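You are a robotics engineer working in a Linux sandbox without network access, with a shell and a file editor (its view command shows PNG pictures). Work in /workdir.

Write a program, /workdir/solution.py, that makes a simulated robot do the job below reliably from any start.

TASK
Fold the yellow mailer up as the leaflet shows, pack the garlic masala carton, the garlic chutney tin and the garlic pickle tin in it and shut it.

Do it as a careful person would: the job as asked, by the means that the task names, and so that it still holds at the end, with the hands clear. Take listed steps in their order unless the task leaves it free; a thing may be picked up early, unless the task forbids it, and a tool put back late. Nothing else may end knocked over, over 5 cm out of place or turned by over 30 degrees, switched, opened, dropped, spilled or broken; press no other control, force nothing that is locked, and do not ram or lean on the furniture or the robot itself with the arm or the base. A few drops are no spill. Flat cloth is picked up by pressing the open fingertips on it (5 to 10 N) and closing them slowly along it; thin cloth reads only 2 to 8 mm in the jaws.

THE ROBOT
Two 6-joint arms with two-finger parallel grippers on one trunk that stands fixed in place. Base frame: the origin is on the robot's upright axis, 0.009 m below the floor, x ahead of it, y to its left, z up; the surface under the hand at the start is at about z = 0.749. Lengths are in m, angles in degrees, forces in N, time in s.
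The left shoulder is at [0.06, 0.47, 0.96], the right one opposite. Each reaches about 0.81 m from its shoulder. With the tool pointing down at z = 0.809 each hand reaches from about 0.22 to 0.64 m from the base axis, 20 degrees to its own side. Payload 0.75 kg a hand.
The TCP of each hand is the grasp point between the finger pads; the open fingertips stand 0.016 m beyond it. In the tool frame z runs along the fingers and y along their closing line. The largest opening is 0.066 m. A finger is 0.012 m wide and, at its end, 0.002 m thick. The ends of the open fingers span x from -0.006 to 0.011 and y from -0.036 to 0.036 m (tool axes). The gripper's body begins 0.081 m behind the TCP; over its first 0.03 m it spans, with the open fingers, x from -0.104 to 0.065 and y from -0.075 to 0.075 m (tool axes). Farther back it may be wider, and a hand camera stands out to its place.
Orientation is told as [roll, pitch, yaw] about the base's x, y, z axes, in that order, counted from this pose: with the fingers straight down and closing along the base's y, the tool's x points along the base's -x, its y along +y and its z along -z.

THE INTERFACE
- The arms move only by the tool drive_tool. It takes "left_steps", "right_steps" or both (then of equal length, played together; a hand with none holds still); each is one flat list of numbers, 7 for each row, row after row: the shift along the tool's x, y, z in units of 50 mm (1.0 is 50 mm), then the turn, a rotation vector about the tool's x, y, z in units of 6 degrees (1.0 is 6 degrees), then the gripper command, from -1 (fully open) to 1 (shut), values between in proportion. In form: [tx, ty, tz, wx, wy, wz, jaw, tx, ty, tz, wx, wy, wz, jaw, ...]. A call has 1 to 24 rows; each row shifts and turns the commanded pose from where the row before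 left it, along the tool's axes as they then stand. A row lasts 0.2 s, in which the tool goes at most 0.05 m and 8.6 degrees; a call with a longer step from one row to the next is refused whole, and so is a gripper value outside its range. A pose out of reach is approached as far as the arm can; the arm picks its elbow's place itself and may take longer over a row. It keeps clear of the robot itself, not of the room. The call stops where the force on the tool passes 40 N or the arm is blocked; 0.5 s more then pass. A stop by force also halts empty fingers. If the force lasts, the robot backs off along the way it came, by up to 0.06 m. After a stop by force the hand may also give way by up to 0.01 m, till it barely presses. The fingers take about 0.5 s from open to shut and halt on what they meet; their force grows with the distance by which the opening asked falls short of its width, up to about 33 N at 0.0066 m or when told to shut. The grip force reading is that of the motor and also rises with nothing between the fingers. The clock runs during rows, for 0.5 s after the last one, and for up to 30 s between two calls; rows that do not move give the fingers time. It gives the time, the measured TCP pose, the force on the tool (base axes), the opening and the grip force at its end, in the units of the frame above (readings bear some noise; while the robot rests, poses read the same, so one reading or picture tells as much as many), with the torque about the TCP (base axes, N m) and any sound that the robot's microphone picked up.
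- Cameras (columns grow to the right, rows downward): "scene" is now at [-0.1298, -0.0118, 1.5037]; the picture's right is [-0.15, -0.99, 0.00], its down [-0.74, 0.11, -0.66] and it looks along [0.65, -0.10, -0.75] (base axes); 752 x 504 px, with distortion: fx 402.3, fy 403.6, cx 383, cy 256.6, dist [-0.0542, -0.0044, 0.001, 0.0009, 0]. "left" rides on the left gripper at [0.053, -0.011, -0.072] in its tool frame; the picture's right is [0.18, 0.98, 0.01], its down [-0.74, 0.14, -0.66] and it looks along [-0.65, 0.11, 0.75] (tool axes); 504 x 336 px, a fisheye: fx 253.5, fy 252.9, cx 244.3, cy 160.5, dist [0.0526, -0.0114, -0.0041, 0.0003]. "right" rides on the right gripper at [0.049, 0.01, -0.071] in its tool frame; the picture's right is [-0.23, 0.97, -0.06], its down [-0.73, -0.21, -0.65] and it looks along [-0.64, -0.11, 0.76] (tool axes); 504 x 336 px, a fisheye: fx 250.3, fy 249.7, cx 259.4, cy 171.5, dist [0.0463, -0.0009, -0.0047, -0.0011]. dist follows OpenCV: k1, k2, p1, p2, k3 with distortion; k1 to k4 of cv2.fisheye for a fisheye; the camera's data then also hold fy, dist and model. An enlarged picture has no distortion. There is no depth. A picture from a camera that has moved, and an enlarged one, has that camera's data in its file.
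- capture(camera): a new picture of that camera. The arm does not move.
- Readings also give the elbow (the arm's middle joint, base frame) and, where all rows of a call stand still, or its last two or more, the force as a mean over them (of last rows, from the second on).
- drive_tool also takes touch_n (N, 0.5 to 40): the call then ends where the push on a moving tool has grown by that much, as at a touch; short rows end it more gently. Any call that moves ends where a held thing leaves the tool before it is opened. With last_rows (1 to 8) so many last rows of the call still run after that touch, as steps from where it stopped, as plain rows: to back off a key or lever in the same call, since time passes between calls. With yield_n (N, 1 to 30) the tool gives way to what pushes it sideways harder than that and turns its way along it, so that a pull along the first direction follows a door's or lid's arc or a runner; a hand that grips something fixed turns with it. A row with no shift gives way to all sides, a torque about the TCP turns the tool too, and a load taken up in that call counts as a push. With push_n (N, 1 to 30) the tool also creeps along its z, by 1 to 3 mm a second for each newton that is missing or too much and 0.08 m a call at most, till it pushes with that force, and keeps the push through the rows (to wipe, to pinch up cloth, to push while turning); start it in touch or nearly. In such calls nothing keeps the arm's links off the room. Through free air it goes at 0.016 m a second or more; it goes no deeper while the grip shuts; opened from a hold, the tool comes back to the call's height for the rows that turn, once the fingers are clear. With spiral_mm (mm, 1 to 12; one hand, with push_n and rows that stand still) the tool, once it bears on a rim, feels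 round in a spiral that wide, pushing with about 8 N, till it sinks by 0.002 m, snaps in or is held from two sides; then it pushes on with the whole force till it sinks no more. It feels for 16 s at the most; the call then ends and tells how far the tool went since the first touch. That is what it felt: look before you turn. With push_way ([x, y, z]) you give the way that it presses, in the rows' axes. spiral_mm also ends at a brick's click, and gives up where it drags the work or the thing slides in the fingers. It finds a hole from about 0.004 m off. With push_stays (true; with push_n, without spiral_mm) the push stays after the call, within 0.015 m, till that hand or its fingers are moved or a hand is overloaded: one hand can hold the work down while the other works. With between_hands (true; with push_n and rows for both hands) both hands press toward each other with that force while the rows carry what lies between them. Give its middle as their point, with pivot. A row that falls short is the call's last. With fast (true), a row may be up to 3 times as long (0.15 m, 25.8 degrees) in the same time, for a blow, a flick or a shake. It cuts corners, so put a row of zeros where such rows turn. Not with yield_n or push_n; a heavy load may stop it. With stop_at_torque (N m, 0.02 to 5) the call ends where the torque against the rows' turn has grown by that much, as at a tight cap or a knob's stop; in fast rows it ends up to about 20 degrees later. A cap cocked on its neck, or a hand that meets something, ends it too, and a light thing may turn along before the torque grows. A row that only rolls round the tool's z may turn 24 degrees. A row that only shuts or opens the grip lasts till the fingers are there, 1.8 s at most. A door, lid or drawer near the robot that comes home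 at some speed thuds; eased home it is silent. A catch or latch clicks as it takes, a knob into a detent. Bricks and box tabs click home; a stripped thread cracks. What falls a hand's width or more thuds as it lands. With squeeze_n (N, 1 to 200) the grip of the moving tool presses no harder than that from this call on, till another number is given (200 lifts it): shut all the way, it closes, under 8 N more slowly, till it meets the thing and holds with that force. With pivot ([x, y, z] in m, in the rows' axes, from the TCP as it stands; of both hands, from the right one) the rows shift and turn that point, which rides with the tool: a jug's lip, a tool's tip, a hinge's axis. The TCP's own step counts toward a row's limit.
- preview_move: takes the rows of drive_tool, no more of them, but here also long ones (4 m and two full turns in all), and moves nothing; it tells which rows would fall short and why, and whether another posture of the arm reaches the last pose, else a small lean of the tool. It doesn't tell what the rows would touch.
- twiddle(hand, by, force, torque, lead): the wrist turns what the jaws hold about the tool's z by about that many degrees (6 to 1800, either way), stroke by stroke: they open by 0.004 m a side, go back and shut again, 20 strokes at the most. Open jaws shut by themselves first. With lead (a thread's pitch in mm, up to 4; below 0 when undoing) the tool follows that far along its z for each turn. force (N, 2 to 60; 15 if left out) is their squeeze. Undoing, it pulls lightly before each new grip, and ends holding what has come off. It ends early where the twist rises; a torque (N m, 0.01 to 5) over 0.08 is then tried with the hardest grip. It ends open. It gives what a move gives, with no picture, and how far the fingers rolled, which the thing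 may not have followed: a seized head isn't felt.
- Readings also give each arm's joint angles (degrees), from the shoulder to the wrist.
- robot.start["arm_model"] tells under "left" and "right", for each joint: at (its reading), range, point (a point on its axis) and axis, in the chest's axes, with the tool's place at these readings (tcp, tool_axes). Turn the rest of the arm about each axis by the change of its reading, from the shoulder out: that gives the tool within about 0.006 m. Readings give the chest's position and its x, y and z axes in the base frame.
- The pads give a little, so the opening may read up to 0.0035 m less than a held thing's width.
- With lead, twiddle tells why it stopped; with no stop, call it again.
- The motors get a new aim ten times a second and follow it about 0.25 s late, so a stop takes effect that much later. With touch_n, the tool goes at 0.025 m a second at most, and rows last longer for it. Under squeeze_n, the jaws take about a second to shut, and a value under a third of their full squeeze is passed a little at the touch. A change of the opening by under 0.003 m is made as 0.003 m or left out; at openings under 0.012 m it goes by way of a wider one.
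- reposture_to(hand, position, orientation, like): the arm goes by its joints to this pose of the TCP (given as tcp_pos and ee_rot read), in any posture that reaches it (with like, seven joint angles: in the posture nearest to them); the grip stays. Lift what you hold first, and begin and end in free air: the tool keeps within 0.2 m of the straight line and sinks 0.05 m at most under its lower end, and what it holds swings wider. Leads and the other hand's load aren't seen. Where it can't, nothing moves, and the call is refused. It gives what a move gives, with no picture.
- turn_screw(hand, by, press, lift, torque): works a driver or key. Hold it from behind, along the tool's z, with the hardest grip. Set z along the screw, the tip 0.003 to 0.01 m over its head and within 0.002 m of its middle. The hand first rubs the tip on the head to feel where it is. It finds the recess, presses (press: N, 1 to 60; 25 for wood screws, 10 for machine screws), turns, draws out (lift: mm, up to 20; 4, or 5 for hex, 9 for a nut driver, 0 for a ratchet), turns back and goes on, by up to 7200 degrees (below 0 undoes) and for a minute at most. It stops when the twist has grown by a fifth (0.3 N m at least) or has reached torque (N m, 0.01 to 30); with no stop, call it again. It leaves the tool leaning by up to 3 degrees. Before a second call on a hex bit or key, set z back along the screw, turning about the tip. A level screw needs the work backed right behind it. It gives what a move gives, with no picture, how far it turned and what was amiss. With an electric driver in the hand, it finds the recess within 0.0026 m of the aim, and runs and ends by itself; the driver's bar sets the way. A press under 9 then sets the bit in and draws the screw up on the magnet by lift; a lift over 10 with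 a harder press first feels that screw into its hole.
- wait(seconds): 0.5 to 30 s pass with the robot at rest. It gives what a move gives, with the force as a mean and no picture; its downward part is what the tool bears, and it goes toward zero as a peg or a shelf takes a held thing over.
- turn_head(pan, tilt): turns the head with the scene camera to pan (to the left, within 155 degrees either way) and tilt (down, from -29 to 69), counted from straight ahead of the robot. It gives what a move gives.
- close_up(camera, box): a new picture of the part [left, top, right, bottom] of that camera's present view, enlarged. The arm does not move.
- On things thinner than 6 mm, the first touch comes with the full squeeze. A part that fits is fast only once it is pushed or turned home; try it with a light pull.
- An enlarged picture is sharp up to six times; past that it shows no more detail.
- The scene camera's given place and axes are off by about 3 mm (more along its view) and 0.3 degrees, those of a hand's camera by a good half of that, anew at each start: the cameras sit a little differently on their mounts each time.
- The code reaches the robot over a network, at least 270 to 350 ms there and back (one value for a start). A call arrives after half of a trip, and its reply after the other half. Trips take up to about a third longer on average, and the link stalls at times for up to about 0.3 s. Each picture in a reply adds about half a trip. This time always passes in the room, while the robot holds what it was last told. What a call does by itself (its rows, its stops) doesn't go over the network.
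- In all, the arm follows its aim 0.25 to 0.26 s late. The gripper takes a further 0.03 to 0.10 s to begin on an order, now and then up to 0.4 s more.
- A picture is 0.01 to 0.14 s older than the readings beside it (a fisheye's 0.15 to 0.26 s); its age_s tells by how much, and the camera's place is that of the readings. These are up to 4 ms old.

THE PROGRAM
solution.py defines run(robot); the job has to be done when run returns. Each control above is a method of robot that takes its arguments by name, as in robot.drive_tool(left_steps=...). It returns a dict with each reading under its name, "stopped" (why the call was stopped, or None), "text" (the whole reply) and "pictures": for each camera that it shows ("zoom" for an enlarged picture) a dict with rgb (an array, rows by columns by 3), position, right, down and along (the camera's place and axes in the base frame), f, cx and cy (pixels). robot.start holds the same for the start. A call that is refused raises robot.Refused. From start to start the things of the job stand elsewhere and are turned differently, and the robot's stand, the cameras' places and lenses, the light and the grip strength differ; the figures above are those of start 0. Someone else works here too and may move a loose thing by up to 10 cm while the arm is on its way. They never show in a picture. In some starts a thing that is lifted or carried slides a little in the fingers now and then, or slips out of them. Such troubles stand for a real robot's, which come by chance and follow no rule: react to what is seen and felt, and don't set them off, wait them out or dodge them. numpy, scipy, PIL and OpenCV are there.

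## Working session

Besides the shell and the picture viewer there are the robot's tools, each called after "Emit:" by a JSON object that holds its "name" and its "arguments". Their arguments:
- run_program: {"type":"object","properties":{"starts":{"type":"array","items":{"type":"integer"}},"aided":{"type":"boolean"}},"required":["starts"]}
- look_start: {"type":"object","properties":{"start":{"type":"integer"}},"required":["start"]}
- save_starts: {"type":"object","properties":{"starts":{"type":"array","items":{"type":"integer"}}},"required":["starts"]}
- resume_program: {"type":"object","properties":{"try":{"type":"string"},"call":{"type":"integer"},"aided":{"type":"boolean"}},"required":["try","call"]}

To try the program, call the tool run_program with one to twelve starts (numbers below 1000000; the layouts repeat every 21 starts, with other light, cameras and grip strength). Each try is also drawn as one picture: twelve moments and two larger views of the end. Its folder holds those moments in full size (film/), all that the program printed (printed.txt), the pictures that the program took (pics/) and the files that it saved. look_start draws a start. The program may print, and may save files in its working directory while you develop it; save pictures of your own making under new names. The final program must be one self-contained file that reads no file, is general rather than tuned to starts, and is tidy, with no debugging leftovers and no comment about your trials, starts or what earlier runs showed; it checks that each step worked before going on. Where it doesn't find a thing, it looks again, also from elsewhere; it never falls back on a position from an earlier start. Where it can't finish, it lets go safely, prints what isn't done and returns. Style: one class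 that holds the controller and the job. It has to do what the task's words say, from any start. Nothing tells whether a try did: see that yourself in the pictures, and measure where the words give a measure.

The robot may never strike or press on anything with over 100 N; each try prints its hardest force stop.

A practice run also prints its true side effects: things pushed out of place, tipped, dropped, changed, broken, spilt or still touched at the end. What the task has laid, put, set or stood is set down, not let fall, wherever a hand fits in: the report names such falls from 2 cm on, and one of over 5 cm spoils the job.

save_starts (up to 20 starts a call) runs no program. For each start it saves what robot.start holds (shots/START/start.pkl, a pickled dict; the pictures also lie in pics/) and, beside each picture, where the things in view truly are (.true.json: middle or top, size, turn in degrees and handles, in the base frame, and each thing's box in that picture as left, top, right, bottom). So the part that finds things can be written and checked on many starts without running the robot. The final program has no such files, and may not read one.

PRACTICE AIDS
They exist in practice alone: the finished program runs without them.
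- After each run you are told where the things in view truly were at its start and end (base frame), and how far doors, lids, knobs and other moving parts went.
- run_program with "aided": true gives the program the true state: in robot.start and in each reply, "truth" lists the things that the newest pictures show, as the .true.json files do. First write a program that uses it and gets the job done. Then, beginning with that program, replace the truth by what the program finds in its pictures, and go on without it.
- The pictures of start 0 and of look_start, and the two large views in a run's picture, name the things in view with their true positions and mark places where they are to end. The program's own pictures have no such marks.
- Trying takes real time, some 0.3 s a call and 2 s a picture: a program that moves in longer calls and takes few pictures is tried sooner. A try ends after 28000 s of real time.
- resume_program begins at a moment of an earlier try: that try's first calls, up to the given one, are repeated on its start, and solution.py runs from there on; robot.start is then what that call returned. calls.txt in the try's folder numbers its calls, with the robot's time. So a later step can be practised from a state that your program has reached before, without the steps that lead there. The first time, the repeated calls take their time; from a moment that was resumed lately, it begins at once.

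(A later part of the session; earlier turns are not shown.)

```bash
cd /workdir && cat src/a_head.py src/b_arm.py
```

```text
"""Fold a roll-end mailer from its flat blank, pack three goods in it and shut it.

Lengths are in mm, angles in degrees and forces in N. The mailer's frame has its origin in the
middle of the base panel, x toward the lid and z up. Moves on the mailer are written for the left
hand and mirrored for the right one. Card springs back, so each crease is folded far beyond its
right angle, held there and eased back.
"""
from contextlib import suppress

import cv2
import numpy as np
from numpy.linalg import inv, norm
from scipy.ndimage import map_coordinates
from scipy.optimize import least_squares
from scipy.spatial.transform import Rotation

LEFT, RIGHT = "left", "right"
SIDE = {LEFT: 1, RIGHT: -1}
OTHER = {LEFT: RIGHT, RIGHT: LEFT}

# The robot. Its deck reaches out to DECK[0] and up to DECK[1].
DOWN = np.diag([-1.0, 1.0, -1.0])
SHOULDER = {h: np.array([60.0, 470.0 * side, 960.0]) for h, side in SIDE.items()}
UPPER_ARM, FOREARM, WRIST = np.array([59.55, 0.0, 300.0]), 300.0, 199.7
TIP = np.array([2.5, 0.0, 16.0])
DECK = (178, 833)
OPEN = 66
HOME = (5, -20, 125)
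JOINT_RANGE = np.array([[-175, -104, 12, -175, -105, -175], [175, 70, 165, 175, 126, 175]])
JOINT_STIFFNESS = np.array([43, 265, 227, 10, 37, 10.4])
FINGER_EDGES = np.array([[(-8.9, 35.0, -3.45), (-2.5, 33.25, 14.55)],
                         [(-1.0, 33.05, 16.45), (6.7, 33.05, 16.45)],
                         [(8.4, 36.0, 14.55), (12.1, 43.5, -3.45)]])
FINGER_BALLS = np.array([(2, 2, 10, 7), (1, 7, -6, 13), (-1, 13, -28, 21), (-2, 14, -56, 30)])
HAND_BALLS = np.array([(0, -55, -90, 24), (0, 55, -90, 24), (0, -22, -90, 30), (0, 22, -90, 30),
                       (51, 0, -72, 20), (-45, 0, -100, 22), (-85, 0, -110, 33),
                       (0, 0, -130, 40), (0, 0, -165, 40)])

# The goods in the order of packing: colour channel, rough size, corner of the tray, hand's lean.
CARTON = "masala carton"
GOODS = {"pickle tin": (2, (48, 48, 24), (1, -1), 25),
         "chutney tin": (1, (52, 52, 21), (-1, -1), 0),
         CARTON: (0, (48, 75, 20), (0, 1), 10)}

# The blank's panels: parent, distance and direction of the crease, outline on the left half.
EAR = [(121.5, 95), (119, 127), (106, 151), (69.5, 151), (65.8, 147.5), (65.8, 95)]
SLOT = [(19.5, 88.8), (19.5, 93.8), (45, 93.8), (45, 88.8)]
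PANELS = {
    "base": (None, 0, 0, [(61.5, 98.1), (-61.5, 98.1)]),
    "back": ("base", 61.5, 0, [(124.8, 95), (61.5, 95)]),
    "front": ("base", 61.5, 180, [(-61.5, 95), (-124, 95), (-124, 11), (-116, 8), (-113, 1)]),
    "lid": ("back", 124.8, 0, [(244.8, 87), (124.8, 87)]),
    "flap": ("lid", 244.8, 0, [(300.3, 62), (298.8, 69.7), (294.4, 76.1), (288, 80.5),
                               (280, 82), (244.8, 82)]),
    "wing": ("lid", 87, 90, [(237.5, 87), (217, 140), (176.5, 140), (150, 122), (139, 112),
                             (131, 100), (127, 87)]),
    "back_ear": ("back", 95, 90, EAR),
    "front_ear": ("front", 95, 90, [(-x, y) for x, y in EAR[::-1]]),
    "outer": ("base", 98.1, 90, [(61.5, 98.1), (61.5, 161.3), (-61.5, 161.3), (-61.5, 98.1)]),
    "top": ("outer", 161.3, 90, [(58.5, 161.3), (58.5, 168.1), (-58.5, 168.1), (-58.5, 161.3)]),
    "inner": ("top", 168.1, 90, [(58.5, 168.1), (55.5, 228), (-55.5, 228), (-58.5, 168.1)]),
}
PARTS = [(name, side) for name, panel in PANELS.items() for side in (1, -1)
         if side == 1 or panel[2] == 90]

# A side wall is either rolled in or has sprung back some way.
SIDE_SHAPES = [dict(outer=90, top=90, inner=90)] + [
    dict(outer=outer, top=curl / 2, inner=curl / 2)
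    for outer in range(0, 66, 5) for curl in range(0, 125, 8)]


def cos(angle):
    return np.cos(np.radians(angle))


def sin(angle):
    return np.sin(np.radians(angle))


def bearing(x, y):
    return np.degrees(np.arctan2(y, x))


def unit(vectors):
    return vectors / (norm(vectors, axis=-1, keepdims=True) + 1e-9)


def rot(axis, angle):
    c, s = cos(angle), sin(angle)
    return np.array({"x": [[1, 0, 0], [0, c, -s], [0, s, c]],
                     "y": [[c, 0, s], [0, 1, 0], [-s, 0, c]],
                     "z": [[c, -s, 0], [s, c, 0], [0, 0, 1]]}[axis])


def to_turn(matrix):
    return Rotation.from_matrix(matrix).as_rotvec(degrees=True)


def from_turn(vector):
    return Rotation.from_rotvec(vector, degrees=True).as_matrix()


def pose(position=(0, 0, 0), axes=np.eye(3)):
    matrix = np.eye(4)
    matrix[:3, :3], matrix[:3, 3] = axes, position
    return matrix


def apply(matrix, points):
    return np.asarray(points) @ matrix[:3, :3].T + matrix[:3, 3]


def heading(matrix):
    return bearing(*matrix[:2, 0])


def nudge(change, pivot=np.zeros(3)):
    """The rigid motion that turns by change[3:6] about the pivot and shifts by change[:3]."""
    axes = from_turn(change[3:6])
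    return pose(pivot - axes @ pivot + change[:3], axes)


def difference(a, b):
    """Shift and turn from pose a to pose b."""
    return np.r_[b[:3, 3] - a[:3, 3], to_turn(b[:3, :3] @ a[:3, :3].T)]


def blend(a, b, share):
    return nudge(difference(a, b) * share, a[:3, 3]) @ a


def steps_between(a, b, step, turn):
    change = difference(a, b)
    return max(norm(change[:3]) / step, norm(change[3:]) / turn, 0.1)


def hand(point=(0, 0, 0), tilt=0, toward=90, spin=0, lean=0):
    """Fingertips at a point: spun, tilted toward a direction, then leaned toward the front."""
    axes = rot("y", -lean) @ rot("z", toward - 90) @ rot("x", -tilt) @ rot("z", spin)
    return pose(point, axes @ DOWN)


def forward(h, q):
    """The tool's pose and the elbow's place at these joint angles."""
    axes = rot("z", -SIDE[h] * q[0]) @ rot("y", q[1])
    elbow = SHOULDER[h] + axes @ UPPER_ARM
    axes = axes @ rot("y", q[2])
    wrist = elbow + axes[:, 2] * FOREARM
    axes = axes @ rot("z", -SIDE[h] * q[3]) @ rot("y", q[4]) @ rot("z", -SIDE[h] * q[5])
    return pose(wrist + axes[:, 2] * WRIST, axes), elbow


def inverse(h, tool, bend):
    """Joint angles for a tool pose, with the wrist bent down (bend 1) or up (bend -1)."""
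    x, y, z = tool[:3, 3] - tool[:3, 2] * WRIST - SHOULDER[h]
    far, slope, upper = norm([x, y, z]), bearing(z, np.hypot(x, y)), norm(UPPER_ARM)

    def corner(a, b):
        return np.degrees(np.arccos(np.clip((a * a + far * far - b * b) / (2 * a * far), -1, 1)))

    shoulder = slope - corner(upper, FOREARM) - bearing(UPPER_ARM[2], UPPER_ARM[0])
    forearm = slope + corner(FOREARM, upper)
    rest = bend * (rot("z", bearing(x, y)) @ rot("y", forearm)).T @ tool[:3, :3]
    return np.array([-SIDE[h] * bearing(x, y), shoulder, forearm - shoulder,
                     -SIDE[h] * bearing(rest[0, 2], rest[1, 2]),
                     bend * np.degrees(np.arccos(np.clip(bend * rest[2, 2], -1, 1))),
                     -SIDE[h] * bearing(-rest[2, 0], rest[2, 1])])


def crease(name, side, angle):
    """The motion of a panel against its parent."""
    _, distance, direction, _ = PANELS[name]
    along = rot("z", direction * side)
    axes = along @ rot("y", -angle) @ along.T
    return pose(distance * (along[:, 0] - axes @ along[:, 0]), axes)


def frame(name, angles):
    """The motion of a left or middle panel from its place in the flat blank."""
    if name == "base":
        return np.eye(4)
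    return frame(PANELS[name][0], angles) @ crease(name, 1, angles.get(name, 0))


def part(name, side):
    return PARTS.index((name, side if PANELS[name][2] == 90 else 1))


def project(view, points):
    seen = apply(inv(view["pose"]), points)
    flat = seen[..., :2] / np.maximum(seen[..., 2:], 1)
    if "dist" in view:
        radius = norm(flat, axis=-1, keepdims=True) + 1e-9
        if view["model"] == "fisheye":
            angle = np.arctan(radius)
            flat *= angle / radius * np.polyval([*view["dist"][::-1], 1], angle ** 2)
        else:
            flat *= np.polyval([*view["dist"][1::-1], 1], np.minimum(radius ** 2, 2.5))
    return flat * [view["f"], view.get("fy", view["f"])] + [view["cx"], view["cy"]]


def sample(image, pixels):
    return map_coordinates(image, [pixels[..., 1], pixels[..., 0]], order=1, cval=np.nan)


def find_edges(image, pixels, normals, reach):
    """How far along each normal the picture darkens most, and by what share it does."""
    offsets = np.linspace(-reach, reach, 41)
    line = pixels[:, None] + normals[:, None] * offsets[:, None]
    light, dark = sample(image, line - normals[:, None]), sample(image, line + normals[:, None])
    drop = np.nan_to_num(light - dark)
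    best = np.arange(len(pixels)), (drop * (1 - 0.3 * (offsets / reach) ** 2)).argmax(1)
    return offsets[best[1]], drop[best] / (np.nan_to_num(light[best]) + 0.5)


class MailerJob:
    """The arms' controller, the perception and the steps of the job."""

    def __init__(self, robot):
        self.robot = robot
        self.reply = robot.start
        self.clicks = 0
        self.aim, self.want, self.force, self.sliding, self.adrift = {}, {}, {}, {}, set()
        self.gap = {h: OPEN for h in SIDE}
        self.droop = {h: np.zeros(6) for h in SIDE}
        for h in SIDE:
            self.restart(h)
        self.errors = {h: np.zeros((3, 6)) for h in SIDE}  # of the joints, the stand, the camera
        self.pinched, self.on_wall, self.busy = {}, None, LEFT
        self.mailer = pose((330, 0, 745))
        self.folds, self.seen_folds = np.zeros((2, len(PARTS)))
        self.goods = {}
        self.scene = self.table = self.leaflet = None
        self.build_blank()

    # ------------------------------------------------------------------ the arms

    def reading(self, h):
        axes = Rotation.from_euler("xyz", self.reply[h + "_ee_rot"], degrees=True).as_matrix()
        return pose(np.array(self.reply[h + "_tcp_pos"]) * 1e3, axes @ DOWN)

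    def joints(self, h):
        return inverse(h, self.reading(h), 1 if self.reply[h + "_joint angles"][-2] > 0 else -1)

    def width(self, h):
        return self.reply[h + "_gripper_width"] * 1e3

    def bend(self, h):
        return 1 if self.want[h][4] > 0 else -1

    def tool(self, h, q):
        """Where the tool truly is when the joints read q."""
        joints, stand, _ = self.errors[h]
        return nudge(stand, SHOULDER[h]) @ forward(h, q + joints)[0]

    def solve(self, h, tips, bend=None):
        """The joint readings that truly bring the fingertips to a pose."""
        joints, stand, _ = self.errors[h]
        tool = inv(nudge(stand, SHOULDER[h])) @ tips @ pose(-TIP)
        return inverse(h, tool, bend or self.bend(h)) - joints

    def tips(self, h):
        return self.tool(h, self.want[h]) @ pose(TIP)

    def at(self, h, tips, gap=0, force=(0, 0, 0), mailer=None):
        """A target (pose, opening, force) from one in the mailer's frame."""
        mirror = np.diag([1, SIDE[h], 1, 1])
        place = (self.mailer if mailer is None else mailer) @ mirror
        return place @ tips @ mirror, gap, place[:3, :3] @ force

    def by(self, h, shift=(0, 0, 0), back=0, gap=None):
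        """The present target, shifted in the mailer's axes and drawn back along the fingers."""
        shift = self.mailer[:3, :3] @ (np.array(shift) * [1, SIDE[h], 1])
        tips = pose(shift) @ self.tips(h) @ pose((0, 0, -back))
        return tips, self.gap[h] if gap is None else gap, np.zeros(3)

    def balls(self, h, q, gap):
        """Centres and radii of balls that cover the fingers, the hand and the forearm."""
        fingers = [(FINGER_BALLS + [0, gap / 2, 0, 0]) * [1, side, 1, 1] for side in (1, -1)]
        balls, tool = np.vstack([*fingers, HAND_BALLS]), self.tool(h, q)
        forearm = np.linspace(apply(tool, (0, 0, -WRIST)), forward(h, q)[1], 9)
        return np.vstack([apply(tool, balls[:, :3]), forearm]), np.r_[balls[:, 3], [36] * 9]

    def margin(self, h, tips, gap=OPEN, bend=1):
        """How far a pose keeps from the joints' ends, the deck, the table and the leaflet."""
        q = self.solve(h, tips, bend)
        centres, radii = self.balls(h, q, gap)
        rooms = [(centres[:, ::2] - DECK).max(1), centres[:, 2] - self.mailer[2, 3] + 10]
        if self.leaflet is not None:
            x, y, z = apply(inv(self.leaflet), centres).T
            rooms.append(np.maximum(0.25 * z - x, abs(y) - 230))
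        return min((q - JOINT_RANGE[0]).min(), (JOINT_RANGE[1] - q).min(), abs(q[4]) - 12,
                   (np.array(rooms) - radii).min())

    def move(self, ways, step=25, turn=6, **options):
        """Take each hand along straight lines through its targets."""
        ways = {h: way if isinstance(way, list) else [way] for h, way in ways.items()}
        now, plan = {h: (self.tips(h), self.gap[h], self.force[h]) for h in ways}, []
        for k in range(max(map(len, ways.values()))):
            goal = {h: way[min(k, len(way) - 1)] for h, way in ways.items()}
            count = np.ceil(max(max(steps_between(now[h][0], goal[h][0], step, turn),
                                    norm(goal[h][2] - now[h][2]) / 2) for h in ways))
            for share in np.arange(1, count + 1) / count:
                plan.append({h: (self.solve(h, blend(now[h][0], goal[h][0], share)),
                                 *(a + (b - a) * share for a, b in zip(now[h][1:], goal[h][1:])))
                             for h in ways})
            now = goal
        self.play(plan, **options)

    def swing(self, ways, gap=None):
        """Take each arm through its postures, along straight lines of the joint angles."""
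        paths = {h: [self.want[h]] for h in ways}
        for h, path in paths.items():
            if h in self.adrift:
                self.droop[h] = np.zeros(6)
                self.restart(h)
                with suppress(self.robot.Refused):
                    self.anchor(h)
            for q in ways[h]:
                tools = [forward(h, p)[0] for p in np.linspace(path[-1], q, 9)]
                count = max(8 * max(steps_between(a, b, 42, 7.8) for a, b in zip(tools, tools[1:])),
                            abs(q - path[-1]).max() / 14)
                path += list(np.linspace(path[-1], q, int(count) + 2)[1:])
        self.play([{h: (path[min(k, len(path) - 1)], self.gap[h] if gap is None else gap,
                        np.zeros(3)) for h, path in paths.items()}
                   for k in range(1, max(map(len, paths.values())))])

    def command(self, h, q, force):
        """The pose to ask of the soft joints so that they reach q and push with the force."""
        self.sliding[h] = np.clip(self.sliding[h] + (q - self.want[h]) / 0.08, -1, 1)
        load = 0.2 + 0.5 * sin(q[1] + 11) + 0.25 * sin(q[1] + q[2])
        friction = np.array([0.15, load, 0.37, 0.22, 0.2, 0.18]) * self.sliding[h]
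        sag = np.array([0, load + 0.17, 0.25, 0, 0.15, 0]) + self.droop[h]
        push = np.zeros(6)
        if force.any():
            ends = np.array([apply(forward(h, q + d)[0], TIP) for d in np.eye(7, 6) * 0.01])
            torque = (ends[:6] - ends[6]) / np.radians(0.01) @ force / 1e3
            push = np.degrees(torque / JOINT_STIFFNESS)
        return forward(h, q + friction - sag + push)[0]

    def play(self, plan, still=0, free=False, firm=False, **options):
        """Drive through a plan of (joints, opening, force).

        With free, the plan ends in free air, and the joints' droop is learnt from it. With firm,
        a stop by force is no mishap. A call that ends early resets the aim of both arms.
        """
        hands = list(plan[0])
        self.busy = hands[0]
        for _ in range(4):
            if self.send(self.rows(plan), still, options):
                break
            holders = {h: (self.want[h], self.gap[h], self.force[h])
                       for h in SIDE if self.force[h].any()}
            for h in SIDE:
                self.restart(h)
            if self.reply["stopped"] and "held thing" not in self.reply["text"]:
                if firm:
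                    return
                raise RuntimeError(f"the {hands[0]} hand has met something")
            off = [sum(norm(row[h][0] - self.want[h]) for h in hands) for row in plan]
            plan = [{**holders, **row} for row in plan[np.argmin(off) + 1:] or plan[-1:]]
        for h in hands:
            lag = self.joints(h) - self.want[h]
            if abs(lag).max() > 25:
                raise RuntimeError(f"the {h} arm does not follow")
            if free:
                lag[3::2] *= sin(self.want[h][4]) ** 2
                self.droop[h] = np.clip(self.droop[h] + 0.7 * np.clip(lag, -1, 1), -1.5, 1.5)
                if abs(lag[:3]).max() > 1.2:
                    self.adrift.add(h)

    def restart(self, h):
        """Go on from where an arm has come to rest; its aim is then only known roughly."""
        self.want[h], self.force[h], self.sliding[h] = self.joints(h), np.zeros(3), np.zeros(6)
        self.aim[h] = self.command(h, self.want[h], self.force[h])
        self.adrift.add(h)

    def anchor(self, h):
        """Tell an arm its aim outright, whereas rows only add to the last aim."""
        turn = Rotation.from_matrix(self.aim[h][:3, :3] @ DOWN).as_euler("xyz", degrees=True)
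        self.reply = self.robot.reposture_to(
            hand=h, position=(self.aim[h][:3, 3] / 1e3).tolist(), orientation=turn.tolist(),
            like=np.insert(self.want[h], 2, 0).tolist())
        self.adrift.discard(h)

    def rows(self, plan):
        rows = {h: [] for h in plan[0]}
        for entry in plan:
            goals, count = {}, 0
            for h, (q, gap, force) in entry.items():
                goals[h] = self.command(h, q, force)
                count = max(count, steps_between(self.aim[h], goals[h], 48, 8.4),
                            abs(q - self.want[h]).max() / 14)
                self.want[h], self.gap[h], self.force[h] = q, gap, force
            for h, goal in goals.items():
                for left in np.arange(np.ceil(count), 0, -1):
                    aim = blend(self.aim[h], goal, 1 / left)
                    change, self.aim[h] = inv(self.aim[h]) @ aim, aim
                    rows[h].append([*change[:3, 3] / 50, *to_turn(change[:3, :3]) / 6,
                                    np.clip(1 - 2 * self.gap[h] / OPEN, -1, 1)])
        return rows

    def send(self, rows, still, options):
        """Play rows in as many calls as they take; false if one of them ended early."""
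        rows = {h: np.array(some + [[0] * 6 + some[-1][6:]] * still) for h, some in rows.items()}
        for k in range(0, max(map(len, rows.values())), 24):
            steps = {h + "_steps": some[k:k + 24].ravel().tolist() for h, some in rows.items()}
            self.reply = self.robot.drive_tool(**steps, **options)
            self.clicks += str(self.reply.get("heard")).count("click")
            if self.reply["stopped"] or any(words in self.reply["text"]
                                            for words in ("out of reach", "held thing")):
                return False
        return True

    def wait(self, seconds):
        self.reply = self.robot.wait(seconds=seconds)

    def home(self, *hands):
        away = [h for h in hands if norm(self.want[h][:3] - HOME) > 1]
        if away:
            self.swing({h: [np.r_[HOME, self.want[h][3:]]] for h in away})

    def go(self, h, target, bend=1):
        """Travel to a target in free air; the wrist makes its large turns at home."""
        q, gap = self.solve(h, target[0], bend), target[1]
        way = [np.r_[HOME, self.want[h][3:]], np.r_[HOME, q[3:]], q]
        if bend != self.bend(h):
            across = np.r_[HOME, 0, 25 * bend, (q[5] + self.want[h][5]) / 2]
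            self.swing({h: [way.pop(0), across * [1, 1, 1, 1, -1, 1]]}, gap)
            self.want[h], self.aim[h] = across, forward(h, across)[0]
            self.anchor(h)
        elif abs(q - self.want[h])[3:].max() < 50:
            way = [q]
        self.swing({h: way}, gap)
```

Emit:
{"name": "run_program", "arguments": {"starts": [24,37,38,39,40,54,42,43], "aided": true}}

```text
start 24: the program ran to its end; ended at 1404 s after 592 calls; force stops 0; side effects: none; picture: runs/068_start24/film.png
truly, at the start (base frame, m): yellow mailer middle [0.341, 0.027, 0.741], turned -94.0 degrees; garlic masala carton middle [0.335, 0.349, 0.75], turned -116.0 degrees; yellow mailer inside top [0.345, 0.027, 0.743], turned -94.0 degrees; garlic chutney tin middle [0.393, -0.288, 0.749], turned -113.0 degrees; garlic pickle tin middle [0.505, -0.345, 0.751], turned 167.0 degrees; yellow mailer left outer wall middle [0.35, 0.157, 0.741], turned to 0.0 degrees (shut 90.0, open 0.0); yellow mailer left wall top middle [0.353, 0.192, 0.741], turned to 0.0 degrees (shut 90.0, open 0.0); yellow mailer left front ear middle [0.258, 0.156, 0.741], turned to -0.0 degrees (shut 90.0, open 0.0); yellow mailer right inner wall middle [0.328, -0.171, 0.741], turned to 0.0 degrees (shut 90.0, open 0.0); yellow mailer right wall top middle [0.33, -0.137, 0.741], turned to 0.0 degrees (shut 90.0, open 0.0); yellow mailer right outer wall middle [0.332, -0.102, 0.741], turned to 0.0 degrees (shut 90.0, open 0.0); yellow mailer left inner wall middle [0.355, 0.226, 0.741], turned to 0.0 degrees (shut 90.0, open 0.0); yellow mailer left back ear middle [0.441, 0.143, 0.741], turned to 0.0 degrees (shut 90.0, open 0.0); yellow mailer front wall middle [0.249,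 0.034, 0.741], turned to 0.0 degrees (shut 90.0, open 0.0); yellow mailer right front ear middle [0.241, -0.089, 0.741], turned to -0.0 degrees (shut 90.0, open 0.0); yellow mailer back wall middle [0.434, 0.021, 0.741], turned to -0.0 degrees (shut 90.0, open 0.0)
truly, at the end (base frame, m): yellow mailer middle [0.347, -0.007, 0.741], turned -76.0 degrees; garlic masala carton middle [0.342, 0.033, 0.753], turned -167.0 degrees; garlic chutney tin middle [0.327, -0.042, 0.752], turned 0.0 degrees; garlic pickle tin middle [0.383, -0.031, 0.754], turned -123.0 degrees; yellow mailer right wall top middle [0.37, -0.1, 0.804], turned to 89.5 degrees (shut 90.0, open 0.0); yellow mailer right front ear middle [0.336, -0.108, 0.772], turned to 89.5 degrees (shut 90.0, open 0.0); yellow mailer right outer wall middle [0.37, -0.103, 0.773], turned to 89.6 degrees (shut 90.0, open 0.0); yellow mailer right lid wing middle [0.368, -0.092, 0.779], turned to 89.1 degrees (shut 90.0, open 0.0); yellow mailer right inner wall middle [0.369, -0.096, 0.773], turned to 89.9 degrees (shut 90.0, open 0.0); yellow mailer right back ear middle [0.402, -0.092, 0.771], turned to 89.6 degrees (shut 90.0, open 0.0); yellow mailer front wall middle [0.287, -0.022, 0.773], turned to 89.3 degrees (shut 90.0, open 0.0); yellow mailer tuck flap middle [0.291, -0.021, 0.772], turned to 91.3 degrees (shut 90.0, open 0.0); yellow mailer lid middle [0.347, -0.007, 0.802], turned to 91.0 degrees (shut 90.0, open 0.0)
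truly, parts that move: yellow mailer left outer wall turns from 90 (shut) to 0 (open) degrees: 0 at the start, -0.5 to 90.4 on the way, 89.6 at the end; yellow mailer left wall top turns from 90 (shut) to 0 (open) degrees: 0 at the start, 0 to 98.6 on the way, 88.1 at the end; yellow mailer left front ear turns from 90 (shut) to 0 (open) degrees: -0 at the start, -14.1 to 135.4 on the way, 89.5 at the end; yellow mailer right inner wall turns from 90 (shut) to 0 (open) degrees: 0 at the start, -0.1 to 106.7 on the way, 89.9 at the end; yellow mailer right wall top turns from 90 (shut) to 0 (open) degrees: 0 at the start, -0.1 to 99 on the way, 89.5 at the end; yellow mailer right outer wall turns from 90 (shut) to 0 (open) degrees: 0 at the start, -1.4 to 90.4 on the way, 89.6 at the end; yellow mailer left inner wall turns from 90 (shut) to 0 (open) degrees: 0 at the start, -0.1 to 103.2 on the way, 91.2 at the end; yellow mailer left back ear turns from 90 (shut) to 0 (open) degrees: 0 at the start, -23.2 to 134.7 on the way, 89.6 at the end

start 37: the program ran to its end; ended at 1498 s after 622 calls; force stops 0; side effects: none; picture: runs/068_start37/film.png
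truly, at the start (base frame, m): yellow mailer middle [0.307, 0.073, 0.743], turned -73.0 degrees; garlic masala carton middle [0.358, 0.38, 0.752], turned -147.0 degrees; yellow mailer inside top [0.311, 0.074, 0.744], turned -73.0 degrees; garlic chutney tin middle [0.46, -0.211, 0.751], turned 126.0 degrees; garlic pickle tin middle [0.551, -0.266, 0.754], turned 4.0 degrees; yellow mailer left back ear middle [0.36, 0.217, 0.743], turned to 0.0 degrees (shut 90.0, open 0.0); yellow mailer right inner wall middle [0.365, -0.118, 0.743], turned to 0.0 degrees (shut 90.0, open 0.0); yellow mailer left outer wall middle [0.27, 0.197, 0.743], turned to 0.0 degrees (shut 90.0, open 0.0); yellow mailer left lid wing middle [0.453, 0.232, 0.743], turned to 0.0 degrees (shut 90.0, open 0.0); yellow mailer right wall top middle [0.355, -0.085, 0.743], turned to 0.0 degrees (shut 90.0, open 0.0); yellow mailer left wall top middle [0.26, 0.231, 0.743], turned to 0.0 degrees (shut 90.0, open 0.0); yellow mailer back wall middle [0.397, 0.1, 0.743], turned to -0.0 degrees (shut 90.0, open 0.0); yellow mailer right outer wall middle [0.345, -0.052, 0.743], turned to 0.0 degrees (shut 90.0, open 0.0); yellow mailer right front ear middle [0.255, -0.071, 0.743], turned to -0.0 degrees (shut 90.0, open 0.0); yellow mailer left inner wall middle [0.25, 0.264, 0.743], turned to 0.0 degrees (shut 90.0, open 0.0); yellow mailer lid middle [0.484, 0.126, 0.743], turned to -0.0 degrees (shut 90.0, open 0.0)
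truly, at the end (base frame, m): yellow mailer middle [0.346, -0.009, 0.743], turned -76.0 degrees; garlic masala carton middle [0.342, 0.026, 0.755], turned 13.0 degrees; yellow mailer right wall top middle [0.369, -0.101, 0.806], turned to 89.3 degrees (shut 90.0, open 0.0); yellow mailer right front ear middle [0.335, -0.109, 0.773], turned to 89.5 degrees (shut 90.0, open 0.0); yellow mailer right outer wall middle [0.369, -0.105, 0.774], turned to 89.6 degrees (shut 90.0, open 0.0); yellow mailer right lid wing middle [0.367, -0.094, 0.78], turned to 89.1 degrees (shut 90.0, open 0.0); yellow mailer right inner wall middle [0.368, -0.098, 0.775], turned to 90.0 degrees (shut 90.0, open 0.0); yellow mailer front wall middle [0.286, -0.024, 0.774], turned to 89.3 degrees (shut 90.0, open 0.0); yellow mailer tuck flap middle [0.29, -0.023, 0.773], turned to 90.7 degrees (shut 90.0, open 0.0); yellow mailer lid middle [0.346, -0.009, 0.803], turned to 91.0 degrees (shut 90.0, open 0.0)
truly, parts that move: yellow mailer left back ear turns from 90 (shut) to 0 (open) degrees: 0 at the start, -22.9 to 134.6 on the way, 89.5 at the end; yellow mailer right inner wall turns from 90 (shut) to 0 (open) degrees: 0 at the start, -0.1 to 101.1 on the way, 90 at the end; yellow mailer left outer wall turns from 90 (shut) to 0 (open) degrees: 0 at the start, -1.9 to 90.4 on the way, 89.6 at the end; yellow mailer left lid wing turns from 90 (shut) to 0 (open) degrees: 0 at the start, 0 to 144.7 on the way, 89.1 at the end; yellow mailer right wall top turns from 90 (shut) to 0 (open) degrees: 0 at the start, 0 to 97 on the way, 89.3 at the end; yellow mailer left wall top turns from 90 (shut) to 0 (open) degrees: 0 at the start, 0 to 98.3 on the way, 89.1 at the end; yellow mailer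 back wall turns from 90 (shut) to 0 (open) degrees: -0 at the start, -0 to 143.6 on the way, 91.2 at the end; yellow mailer right outer wall turns from 90 (shut) to 0 (open) degrees: 0 at the start, -1.4 to 90.4 on the way, 89.6 at the end

start 38: the program ran to its end; ended at 1429 s after 629 calls; force stops 0; side effects: none; picture: runs/068_start38/film.png
truly, at the start (base frame, m): yellow mailer middle [0.25, -0.004, 0.732], turned -72.0 degrees; garlic masala carton middle [0.499, 0.284, 0.741], turned 53.0 degrees; yellow mailer inside top [0.254, -0.003, 0.733], turned -72.0 degrees; garlic chutney tin middle [0.539, -0.244, 0.741], turned 1.0 degrees; garlic pickle tin middle [0.416, -0.357, 0.742], turned -157.0 degrees; yellow mailer right inner wall middle [0.311, -0.194, 0.732], turned to 0.0 degrees (shut 90.0, open 0.0); yellow mailer right wall top middle [0.3, -0.161, 0.732], turned to 0.0 degrees (shut 90.0, open 0.0); yellow mailer right outer wall middle [0.29, -0.128, 0.732], turned to 0.0 degrees (shut 90.0, open 0.0); yellow mailer right back ear middle [0.375, -0.093, 0.732], turned to 0.0 degrees (shut 90.0, open 0.0); yellow mailer back wall middle [0.339, 0.024, 0.732], turned to -0.0 degrees (shut 90.0, open 0.0); yellow mailer left back ear middle [0.301, 0.14, 0.732], turned to 0.0 degrees (shut 90.0, open 0.0); yellow mailer lid middle [0.426, 0.052, 0.732], turned to -0.0 degrees (shut 90.0, open 0.0); yellow mailer left lid wing middle [0.394, 0.157, 0.732], turned to 0.0 degrees (shut 90.0, open 0.0); yellow mailer left outer wall middle [0.211, 0.12, 0.732], turned to 0.0 degrees (shut 90.0, open 0.0); yellow mailer right front ear middle [0.2, -0.148, 0.732], turned to -0.0 degrees (shut 90.0, open 0.0); yellow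 mailer right lid wing middle [0.461, -0.053, 0.732], turned to 0.0 degrees (shut 90.0, open 0.0)
truly, at the end (base frame, m): yellow mailer middle [0.345, -0.003, 0.732], turned -75.0 degrees; garlic masala carton middle [0.336, 0.037, 0.744], turned 15.0 degrees; garlic chutney tin middle [0.328, -0.038, 0.744], turned 110.0 degrees; yellow mailer right wall top middle [0.369, -0.095, 0.795], turned to 87.4 degrees (shut 90.0, open 0.0); yellow mailer right front ear middle [0.336, -0.104, 0.763], turned to 89.5 degrees (shut 90.0, open 0.0); yellow mailer right outer wall middle [0.37, -0.098, 0.764], turned to 89.6 degrees (shut 90.0, open 0.0); yellow mailer right lid wing middle [0.368, -0.088, 0.769], turned to 89.1 degrees (shut 90.0, open 0.0); yellow mailer right inner wall middle [0.368, -0.091, 0.764], turned to 91.9 degrees (shut 90.0, open 0.0); yellow mailer front wall middle [0.285, -0.019, 0.763], turned to 89.3 degrees (shut 90.0, open 0.0); yellow mailer lid middle [0.345, -0.003, 0.793], turned to 90.9 degrees (shut 90.0, open 0.0); yellow mailer tuck flap middle [0.29, -0.018, 0.763], turned to 92.8 degrees (shut 90.0, open 0.0)
truly, parts that move: yellow mailer right inner wall turns from 90 (shut) to 0 (open) degrees: 0 at the start, -0.1 to 101.9 on the way, 91.9 at the end; yellow mailer right wall top turns from 90 (shut) to 0 (open) degrees: 0 at the start, -0.1 to 99.3 on the way, 87.4 at the end; yellow mailer right outer wall turns from 90 (shut) to 0 (open) degrees: 0 at the start, -0.5 to 90.4 on the way, 89.6 at the end; yellow mailer right back ear turns from 90 (shut) to 0 (open) degrees: 0 at the start, -7.4 to 133.9 on the way, 89.5 at the end; yellow mailer back wall turns from 90 (shut) to 0 (open) degrees: -0 at the start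, -0 to 143.8 on the way, 91.2 at the end; yellow mailer left back ear turns from 90 (shut) to 0 (open) degrees: 0 at the start, -21.9 to 135.1 on the way, 89.5 at the end; yellow mailer lid turns from 90 (shut) to 0 (open) degrees: -0 at the start, -8.5 to 91.2 on the way, 90.9 at the end; yellow mailer left lid wing turns from 90 (shut) to 0 (open) degrees: 0 at the start, 0 to 145.5 on the way, 89.1 at the end

start 39: the program ran to its end; ended at 1498 s after 621 calls; force stops 0; side effects: none; picture: runs/068_start39/film.png
truly, at the start (base frame, m): yellow mailer middle [0.29, -0.037, 0.739], turned -75.0 degrees; garlic masala carton middle [0.579, -0.212, 0.748], turned 41.0 degrees; yellow mailer inside top [0.294, -0.036, 0.741], turned -75.0 degrees; garlic chutney tin middle [0.605, -0.328, 0.749], turned -153.0 degrees; garlic pickle tin middle [0.291, 0.337, 0.75], turned -61.0 degrees; yellow mailer left back ear middle [0.347, 0.105, 0.739], turned to 0.0 degrees (shut 90.0, open 0.0); yellow mailer back wall middle [0.38, -0.012, 0.739], turned to -0.0 degrees (shut 90.0, open 0.0); yellow mailer left outer wall middle [0.257, 0.089, 0.739], turned to 0.0 degrees (shut 90.0, open 0.0); yellow mailer left wall top middle [0.248, 0.123, 0.739], turned to 0.0 degrees (shut 90.0, open 0.0); yellow mailer left lid wing middle [0.441, 0.118, 0.739], turned to 0.0 degrees (shut 90.0, open 0.0); yellow mailer right inner wall middle [0.342, -0.229, 0.739], turned to 0.0 degrees (shut 90.0, open 0.0); yellow mailer lid middle [0.469, 0.011, 0.739], turned to -0.0 degrees (shut 90.0, open 0.0); yellow mailer left inner wall middle [0.239, 0.156, 0.739], turned to 0.0 degrees (shut 90.0, open 0.0); yellow mailer right wall top middle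 [0.333, -0.196, 0.739], turned to 0.0 degrees (shut 90.0, open 0.0); yellow mailer right back ear middle [0.411, -0.131, 0.739], turned to 0.0 degrees (shut 90.0, open 0.0); yellow mailer left front ear middle [0.17, 0.058, 0.739], turned to -0.0 degrees (shut 90.0, open 0.0)
truly, at the end (base frame, m): yellow mailer middle [0.353, -0.01, 0.739], turned -75.0 degrees; garlic pickle tin middle [0.392, -0.033, 0.753], turned -115.0 degrees; yellow mailer right wall top middle [0.378, -0.102, 0.803], turned to 87.8 degrees (shut 90.0, open 0.0); yellow mailer right front ear middle [0.345, -0.111, 0.77], turned to 89.5 degrees (shut 90.0, open 0.0); yellow mailer right outer wall middle [0.379, -0.105, 0.771], turned to 89.6 degrees (shut 90.0, open 0.0); yellow mailer right lid wing middle [0.376, -0.095, 0.777], turned to 89.1 degrees (shut 90.0, open 0.0); yellow mailer right inner wall middle [0.377, -0.099, 0.772], turned to 91.6 degrees (shut 90.0, open 0.0); yellow mailer front wall middle [0.293, -0.027, 0.771], turned to 89.2 degrees (shut 90.0, open 0.0); yellow mailer tuck flap middle [0.297, -0.026, 0.77], turned to 90.8 degrees (shut 90.0, open 0.0); yellow mailer lid middle [0.353, -0.01, 0.8], turned to 90.9 degrees (shut 90.0, open 0.0)
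truly, parts that move: yellow mailer left back ear turns from 90 (shut) to 0 (open) degrees: 0 at the start, -22.3 to 134.1 on the way, 89.5 at the end; yellow mailer back wall turns from 90 (shut) to 0 (open) degrees: -0 at the start, -0 to 143.7 on the way, 91.2 at the end; yellow mailer left outer wall turns from 90 (shut) to 0 (open) degrees: 0 at the start, -1.5 to 90.4 on the way, 89.6 at the end; yellow mailer left wall top turns from 90 (shut) to 0 (open) degrees: 0 at the start, -0.1 to 98.1 on the way, 89.4 at the end; yellow mailer left lid wing turns from 90 (shut) to 0 (open) degrees: 0 at the start, 0 to 145.8 on the way, 89.1 at the end; yellow mailer right inner wall turns from 90 (shut) to 0 (open) degrees: 0 at the start, -0.2 to 104.8 on the way, 91.6 at the end; yellow mailer lid turns from 90 (shut) to 0 (open) degrees: -0 at the start, -10.8 to 91 on the way, 90.9 at the end; yellow mailer left inner wall turns from 90 (shut) to 0 (open) degrees: 0 at the start, 0 to 104.2 on the way, 90 at the end

start 40: the program ran to its end; ended at 1410 s after 615 calls; force stops 0; side effects: none; picture: runs/068_start40/film.png
truly, at the start (base frame, m): yellow mailer middle [0.337, -0.009, 0.742], turned -94.0 degrees; garlic masala carton middle [0.586, 0.274, 0.751], turned -152.0 degrees; yellow mailer inside top [0.341, -0.009, 0.743], turned -94.0 degrees; garlic chutney tin middle [0.577, -0.268, 0.75], turned 57.0 degrees; garlic pickle tin middle [0.426, -0.25, 0.753], turned 45.0 degrees; yellow mailer right back ear middle [0.419, -0.138, 0.742], turned to 0.0 degrees (shut 90.0, open 0.0); yellow mailer right wall top middle [0.325, -0.173, 0.742], turned to 0.0 degrees (shut 90.0, open 0.0); yellow mailer right inner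 wall middle [0.322, -0.207, 0.742], turned to 0.0 degrees (shut 90.0, open 0.0); yellow mailer right outer wall middle [0.327, -0.138, 0.742], turned to 0.0 degrees (shut 90.0, open 0.0); yellow mailer right lid wing middle [0.514, -0.133, 0.742], turned to 0.0 degrees (shut 90.0, open 0.0); yellow mailer left outer wall middle [0.347, 0.121, 0.742], turned to 0.0 degrees (shut 90.0, open 0.0); yellow mailer left wall top middle [0.35, 0.156, 0.742], turned to 0.0 degrees (shut 90.0, open 0.0); yellow mailer left front ear middle [0.255, 0.12, 0.742], turned to -0.0 degrees (shut 90.0, open 0.0); yellow mailer left inner wall middle [0.353, 0.19, 0.742], turned to 0.0 degrees (shut 90.0, open 0.0); yellow mailer left back ear middle [0.438, 0.106, 0.742], turned to 0.0 degrees (shut 90.0, open 0.0); yellow mailer right front ear middle [0.237, -0.124, 0.742], turned to -0.0 degrees (shut 90.0, open 0.0)
truly, at the end (base frame, m): yellow mailer middle [0.352, -0.011, 0.742], turned -76.0 degrees; garlic masala carton middle [0.346, 0.022, 0.754], turned -167.0 degrees; yellow mailer inside top [0.356, -0.01, 0.743], turned -76.0 degrees; yellow mailer right wall top middle [0.375, -0.104, 0.805], turned to 89.1 degrees (shut 90.0, open 0.0); yellow mailer right front ear middle [0.342, -0.112, 0.772], turned to 89.5 degrees (shut 90.0, open 0.0); yellow mailer right outer wall middle [0.376, -0.107, 0.774], turned to 89.6 degrees (shut 90.0, open 0.0); yellow mailer right lid wing middle [0.374, -0.096, 0.779], turned to 89.1 degrees (shut 90.0, open 0.0); yellow mailer right inner wall middle [0.375, -0.1, 0.774], turned to 90.2 degrees (shut 90.0, open 0.0); yellow mailer front wall middle [0.292, -0.027, 0.773], turned to 89.3 degrees (shut 90.0, open 0.0); yellow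 mailer tuck flap middle [0.296, -0.025, 0.772], turned to 91.9 degrees (shut 90.0, open 0.0); yellow mailer lid middle [0.352, -0.011, 0.803], turned to 90.9 degrees (shut 90.0, open 0.0)
truly, parts that move: yellow mailer right back ear turns from 90 (shut) to 0 (open) degrees: 0 at the start, -21.6 to 134.6 on the way, 89.5 at the end; yellow mailer right wall top turns from 90 (shut) to 0 (open) degrees: 0 at the start, 0 to 98.2 on the way, 89.1 at the end; yellow mailer right inner wall turns from 90 (shut) to 0 (open) degrees: 0 at the start, 0 to 102.5 on the way, 90.2 at the end; yellow mailer right outer wall turns from 90 (shut) to 0 (open) degrees: 0 at the start, -0.7 to 90.4 on the way, 89.6 at the end; yellow mailer right lid wing turns from 90 (shut) to 0 (open) degrees: 0 at the start, 0 to 144.5 on the way, 89.1 at the end; yellow mailer left outer wall turns from 90 (shut) to 0 (open) degrees: 0 at the start, -0.5 to 90.4 on the way, 89.6 at the end; yellow mailer left wall top turns from 90 (shut) to 0 (open) degrees: 0 at the start, 0 to 98.3 on the way, 88.9 at the end; yellow mailer left front ear turns from 90 (shut) to 0 (open) degrees: -0 at the start, -21.6 to 134.9 on the way, 89.5 at the end

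start 54: the program ran to its end; ended at 1453 s after 619 calls; force stops 0; side effects: none; picture: runs/068_start54/film.png
truly, at the start (base frame, m): yellow mailer middle [0.27, -0.108, 0.742], turned -80.0 degrees; garlic masala carton middle [0.569, -0.23, 0.751], turned 175.0 degrees; yellow mailer inside top [0.274, -0.108, 0.744], turned -80.0 degrees; garlic chutney tin middle [0.322, 0.317, 0.751], turned -57.0 degrees; garlic pickle tin middle [0.439, -0.325, 0.752], turned -16.0 degrees; yellow mailer right inner wall middle [0.307, -0.304, 0.742], turned to 0.0 degrees (shut 90.0, open 0.0); yellow mailer right back ear middle [0.383, -0.212, 0.742], turned to 0.0 degrees (shut 90.0, open 0.0); yellow mailer right wall top middle [0.3, -0.271, 0.742], turned to 0.0 degrees (shut 90.0, open 0.0); yellow mailer right lid wing middle [0.473, -0.183, 0.742], turned to 0.0 degrees (shut 90.0, open 0.0); yellow mailer left wall top middle [0.241, 0.054, 0.742], turned to 0.0 degrees (shut 90.0, open 0.0); yellow mailer left outer wall middle [0.247, 0.019, 0.742], turned to 0.0 degrees (shut 90.0, open 0.0); yellow mailer left inner wall middle [0.234, 0.087, 0.742], turned to 0.0 degrees (shut 90.0, open 0.0); yellow mailer right outer wall middle [0.294, -0.236, 0.742], turned to 0.0 degrees (shut 90.0, open 0.0); yellow mailer left back ear middle [0.338, 0.029, 0.742], turned to 0.0 degrees (shut 90.0, open 0.0); yellow mailer left front ear middle [0.158, -0.005, 0.742], turned to -0.0 degrees (shut 90.0, open 0.0); yellow mailer left lid wing middle [0.433, 0.034, 0.742], turned to 0.0 degrees (shut 90.0, open 0.0)
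truly, at the end (base frame, m): yellow mailer middle [0.347, -0.007, 0.742], turned -76.0 degrees; garlic masala carton middle [0.339, 0.024, 0.754], turned 16.0 degrees; garlic chutney tin middle [0.326, -0.046, 0.754], turned -152.0 degrees; yellow mailer right wall top middle [0.37, -0.1, 0.805], turned to 88.7 degrees (shut 90.0, open 0.0); yellow mailer right front ear middle [0.337, -0.108, 0.773], turned to 89.5 degrees (shut 90.0, open 0.0); yellow mailer right outer wall middle [0.371, -0.103, 0.774], turned to 89.6 degrees (shut 90.0, open 0.0); yellow mailer right lid wing middle [0.368, -0.092, 0.781], turned to 89.0 degrees (shut 90.0, open 0.0); yellow mailer right inner wall middle [0.369, -0.096, 0.774], turned to 90.6 degrees (shut 90.0, open 0.0); yellow mailer front wall middle [0.287, -0.022, 0.774], turned to 89.3 degrees (shut 90.0, open 0.0); yellow mailer tuck flap middle [0.29, -0.021, 0.775], turned to 90.2 degrees (shut 90.0, open 0.0); yellow mailer lid middle [0.347, -0.007, 0.804], turned to 90.2 degrees (shut 90.0, open 0.0)
truly, parts that move: yellow mailer right inner wall turns from 90 (shut) to 0 (open) degrees: 0 at the start, 0 to 100.4 on the way, 90.6 at the end; yellow mailer right back ear turns from 90 (shut) to 0 (open) degrees: 0 at the start, -22.1 to 134.2 on the way, 89.5 at the end; yellow mailer right wall top turns from 90 (shut) to 0 (open) degrees: 0 at the start, 0 to 98.5 on the way, 88.7 at the end; yellow mailer right lid wing turns from 90 (shut) to 0 (open) degrees: 0 at the start, 0 to 146.4 on the way, 89 at the end; yellow mailer left wall top turns from 90 (shut) to 0 (open) degrees: 0 at the start, 0 to 96.6 on the way, 89.7 at the end; yellow mailer left outer wall turns from 90 (shut) to 0 (open) degrees: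 0 at the start, -1.4 to 90.4 on the way, 89.6 at the end; yellow mailer left inner wall turns from 90 (shut) to 0 (open) degrees: 0 at the start, -0.1 to 105.2 on the way, 89.7 at the end; yellow mailer right outer wall turns from 90 (shut) to 0 (open) degrees: 0 at the start, -0.1 to 90.4 on the way, 89.6 at the end

start 42: the program ran to its end; ended at 1415 s after 594 calls; force stops 0; side effects: none; picture: runs/068_start42/film.png
truly, at the start (base frame, m): yellow mailer middle [0.385, -0.125, 0.751], turned -104.0 degrees; garlic masala carton middle [0.431, -0.356, 0.758], turned 136.0 degrees; yellow mailer inside top [0.388, -0.126, 0.752], turned -104.0 degrees; garlic chutney tin middle [0.655, 0.153, 0.759], turned -22.0 degrees; garlic pickle tin middle [0.251, -0.498, 0.761], turned -156.0 degrees; yellow mailer left front ear middle [0.326, 0.017, 0.751], turned to -0.0 degrees (shut 90.0, open 0.0); yellow mailer front wall middle [0.295, -0.102, 0.751], turned to 0.0 degrees (shut 90.0, open 0.0); yellow mailer left outer wall middle [0.417, 0.001, 0.751], turned to 0.0 degrees (shut 90.0, open 0.0); yellow mailer left wall top middle [0.425, 0.035, 0.751], turned to 0.0 degrees (shut 90.0, open 0.0); yellow mailer left inner wall middle [0.434, 0.068, 0.751], turned to 0.0 degrees (shut 90.0, open 0.0); yellow mailer right front ear middle [0.265, -0.221, 0.751], turned to -0.0 degrees (shut 90.0, open 0.0); yellow mailer left back ear middle [0.504, -0.029, 0.751], turned to 0.0 degrees (shut 90.0, open 0.0); yellow mailer back wall middle [0.475, -0.148, 0.751], turned to -0.0 degrees (shut 90.0, open 0.0); yellow mailer right outer wall middle [0.352, -0.251, 0.751], turned to 0.0 degrees (shut 90.0, open 0.0); yellow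 mailer right inner wall middle [0.335, -0.318, 0.751], turned to 0.0 degrees (shut 90.0, open 0.0); yellow mailer right wall top middle [0.344, -0.284, 0.751], turned to 0.0 degrees (shut 90.0, open 0.0)
truly, at the end (base frame, m): yellow mailer middle [0.354, -0.007, 0.751], turned -75.0 degrees; garlic masala carton middle [0.345, 0.026, 0.761], turned -165.0 degrees; yellow mailer inside top [0.358, -0.006, 0.752], turned -75.0 degrees; garlic chutney tin middle [0.337, -0.043, 0.762], turned -79.0 degrees; yellow mailer right wall top middle [0.378, -0.099, 0.814], turned to 89.9 degrees (shut 90.0, open 0.0); yellow mailer right front ear middle [0.344, -0.108, 0.781], turned to 89.5 degrees (shut 90.0, open 0.0); yellow mailer right outer wall middle [0.379, -0.103, 0.782], turned to 89.6 degrees (shut 90.0, open 0.0); yellow mailer right lid wing middle [0.376, -0.092, 0.788], turned to 89.1 degrees (shut 90.0, open 0.0); yellow mailer right inner wall middle [0.377, -0.096, 0.783], turned to 89.5 degrees (shut 90.0, open 0.0); yellow mailer front wall middle [0.294, -0.023, 0.782], turned to 89.3 degrees (shut 90.0, open 0.0); yellow mailer tuck flap middle [0.299, -0.022, 0.781], turned to 92.1 degrees (shut 90.0, open 0.0); yellow mailer lid middle [0.354, -0.007, 0.811], turned to 90.9 degrees (shut 90.0, open 0.0)
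truly, parts that move: yellow mailer left front ear turns from 90 (shut) to 0 (open) degrees: -0 at the start, -22 to 135.5 on the way, 89.5 at the end; yellow mailer front wall turns from 90 (shut) to 0 (open) degrees: 0 at the start, 0 to 144.3 on the way, 89.3 at the end; yellow mailer left outer wall turns from 90 (shut) to 0 (open) degrees: 0 at the start, -2 to 90.4 on the way, 89.6 at the end; yellow mailer left wall top turns from 90 (shut) to 0 (open) degrees: 0 at the start, 0 to 98.2 on the way, 89.9 at the end; yellow mailer left inner wall turns from 90 (shut) to 0 (open) degrees: 0 at the start, -0.3 to 104.8 on the way, 89.5 at the end; yellow mailer right front ear turns from 90 (shut) to 0 (open) degrees: -0 at the start, -18.1 to 135.7 on the way, 89.5 at the end; yellow mailer left back ear turns from 90 (shut) to 0 (open) degrees: 0 at the start, -7.3 to 135.3 on the way, 89.5 at the end; yellow mailer back wall turns from 90 (shut) to 0 (open) degrees: -0 at the start, -0.2 to 143.4 on the way, 91.2 at the end

start 43: the program ran to its end; ended at 1372 s after 584 calls; force stops 0; side effects: none; picture: runs/068_start43/film.png
truly, at the start (base frame, m): yellow mailer middle [0.33, -0.029, 0.733], turned -88.0 degrees; garlic masala carton middle [0.367, -0.367, 0.741], turned 66.0 degrees; yellow mailer inside top [0.334, -0.029, 0.735], turned -88.0 degrees; garlic chutney tin middle [0.464, 0.24, 0.741], turned -104.0 degrees; garlic pickle tin middle [0.583, -0.153, 0.744], turned -82.0 degrees; yellow mailer right wall top middle [0.335, -0.194, 0.733], turned to 0.0 degrees (shut 90.0, open 0.0); yellow mailer right outer wall middle [0.334, -0.159, 0.733], turned to 0.0 degrees (shut 90.0, open 0.0); yellow mailer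 right inner wall middle [0.336, -0.228, 0.733], turned to 0.0 degrees (shut 90.0, open 0.0); yellow mailer right back ear middle [0.426, -0.149, 0.733], turned to 0.0 degrees (shut 90.0, open 0.0); yellow mailer left outer wall middle [0.326, 0.101, 0.733], turned to 0.0 degrees (shut 90.0, open 0.0); yellow mailer left wall top middle [0.325, 0.136, 0.733], turned to 0.0 degrees (shut 90.0, open 0.0); yellow mailer right front ear middle [0.242, -0.154, 0.733], turned to -0.0 degrees (shut 90.0, open 0.0); yellow mailer left back ear middle [0.418, 0.096, 0.733], turned to 0.0 degrees (shut 90.0, open 0.0); yellow mailer left inner wall middle [0.324, 0.17, 0.733], turned to 0.0 degrees (shut 90.0, open 0.0); yellow mailer right lid wing middle [0.519, -0.134, 0.733], turned to 0.0 degrees (shut 90.0, open 0.0); yellow mailer left front ear middle [0.235, 0.091, 0.733], turned to -0.0 degrees (shut 90.0, open 0.0)
truly, at the end (base frame, m): yellow mailer middle [0.358, -0.006, 0.733], turned -75.0 degrees; garlic masala carton middle [0.355, 0.029, 0.744], turned -164.0 degrees; garlic chutney tin middle [0.343, -0.046, 0.744], turned -178.0 degrees; yellow mailer right wall top middle [0.383, -0.097, 0.796], turned to 89.6 degrees (shut 90.0, open 0.0); yellow mailer right front ear middle [0.35, -0.106, 0.764], turned to 89.5 degrees (shut 90.0, open 0.0); yellow mailer right outer wall middle [0.384, -0.101, 0.765], turned to 89.6 degrees (shut 90.0, open 0.0); yellow mailer right lid wing middle [0.381, -0.09, 0.771], turned to 89.1 degrees (shut 90.0, open 0.0); yellow mailer right inner wall middle [0.382, -0.094, 0.765], turned to 89.8 degrees (shut 90.0, open 0.0); yellow mailer front wall middle [0.298, -0.022, 0.765], turned to 89.2 degrees (shut 90.0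, open 0.0); yellow mailer tuck flap middle [0.302, -0.021, 0.764], turned to 90.4 degrees (shut 90.0, open 0.0); yellow mailer lid middle [0.358, -0.005, 0.794], turned to 90.9 degrees (shut 90.0, open 0.0)
truly, parts that move: yellow mailer right wall top turns from 90 (shut) to 0 (open) degrees: 0 at the start, 0 to 98.4 on the way, 89.6 at the end; yellow mailer right outer wall turns from 90 (shut) to 0 (open) degrees: 0 at the start, -0.1 to 90.4 on the way, 89.6 at the end; yellow mailer right inner wall turns from 90 (shut) to 0 (open) degrees: 0 at the start, -0.1 to 106.3 on the way, 89.8 at the end; yellow mailer right back ear turns from 90 (shut) to 0 (open) degrees: 0 at the start, -22.6 to 134.2 on the way, 89.5 at the end; yellow mailer left outer wall turns from 90 (shut) to 0 (open) degrees: 0 at the start, -0.8 to 90.4 on the way, 89.6 at the end; yellow mailer left wall top turns from 90 (shut) to 0 (open) degrees: 0 at the start, -0.1 to 98.4 on the way, 90.9 at the end; yellow mailer right front ear turns from 90 (shut) to 0 (open) degrees: -0 at the start, -16.7 to 135.2 on the way, 89.5 at the end; yellow mailer left back ear turns from 90 (shut) to 0 (open) degrees: 0 at the start, -6.7 to 134.4 on the way, 89.6 at the end
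```

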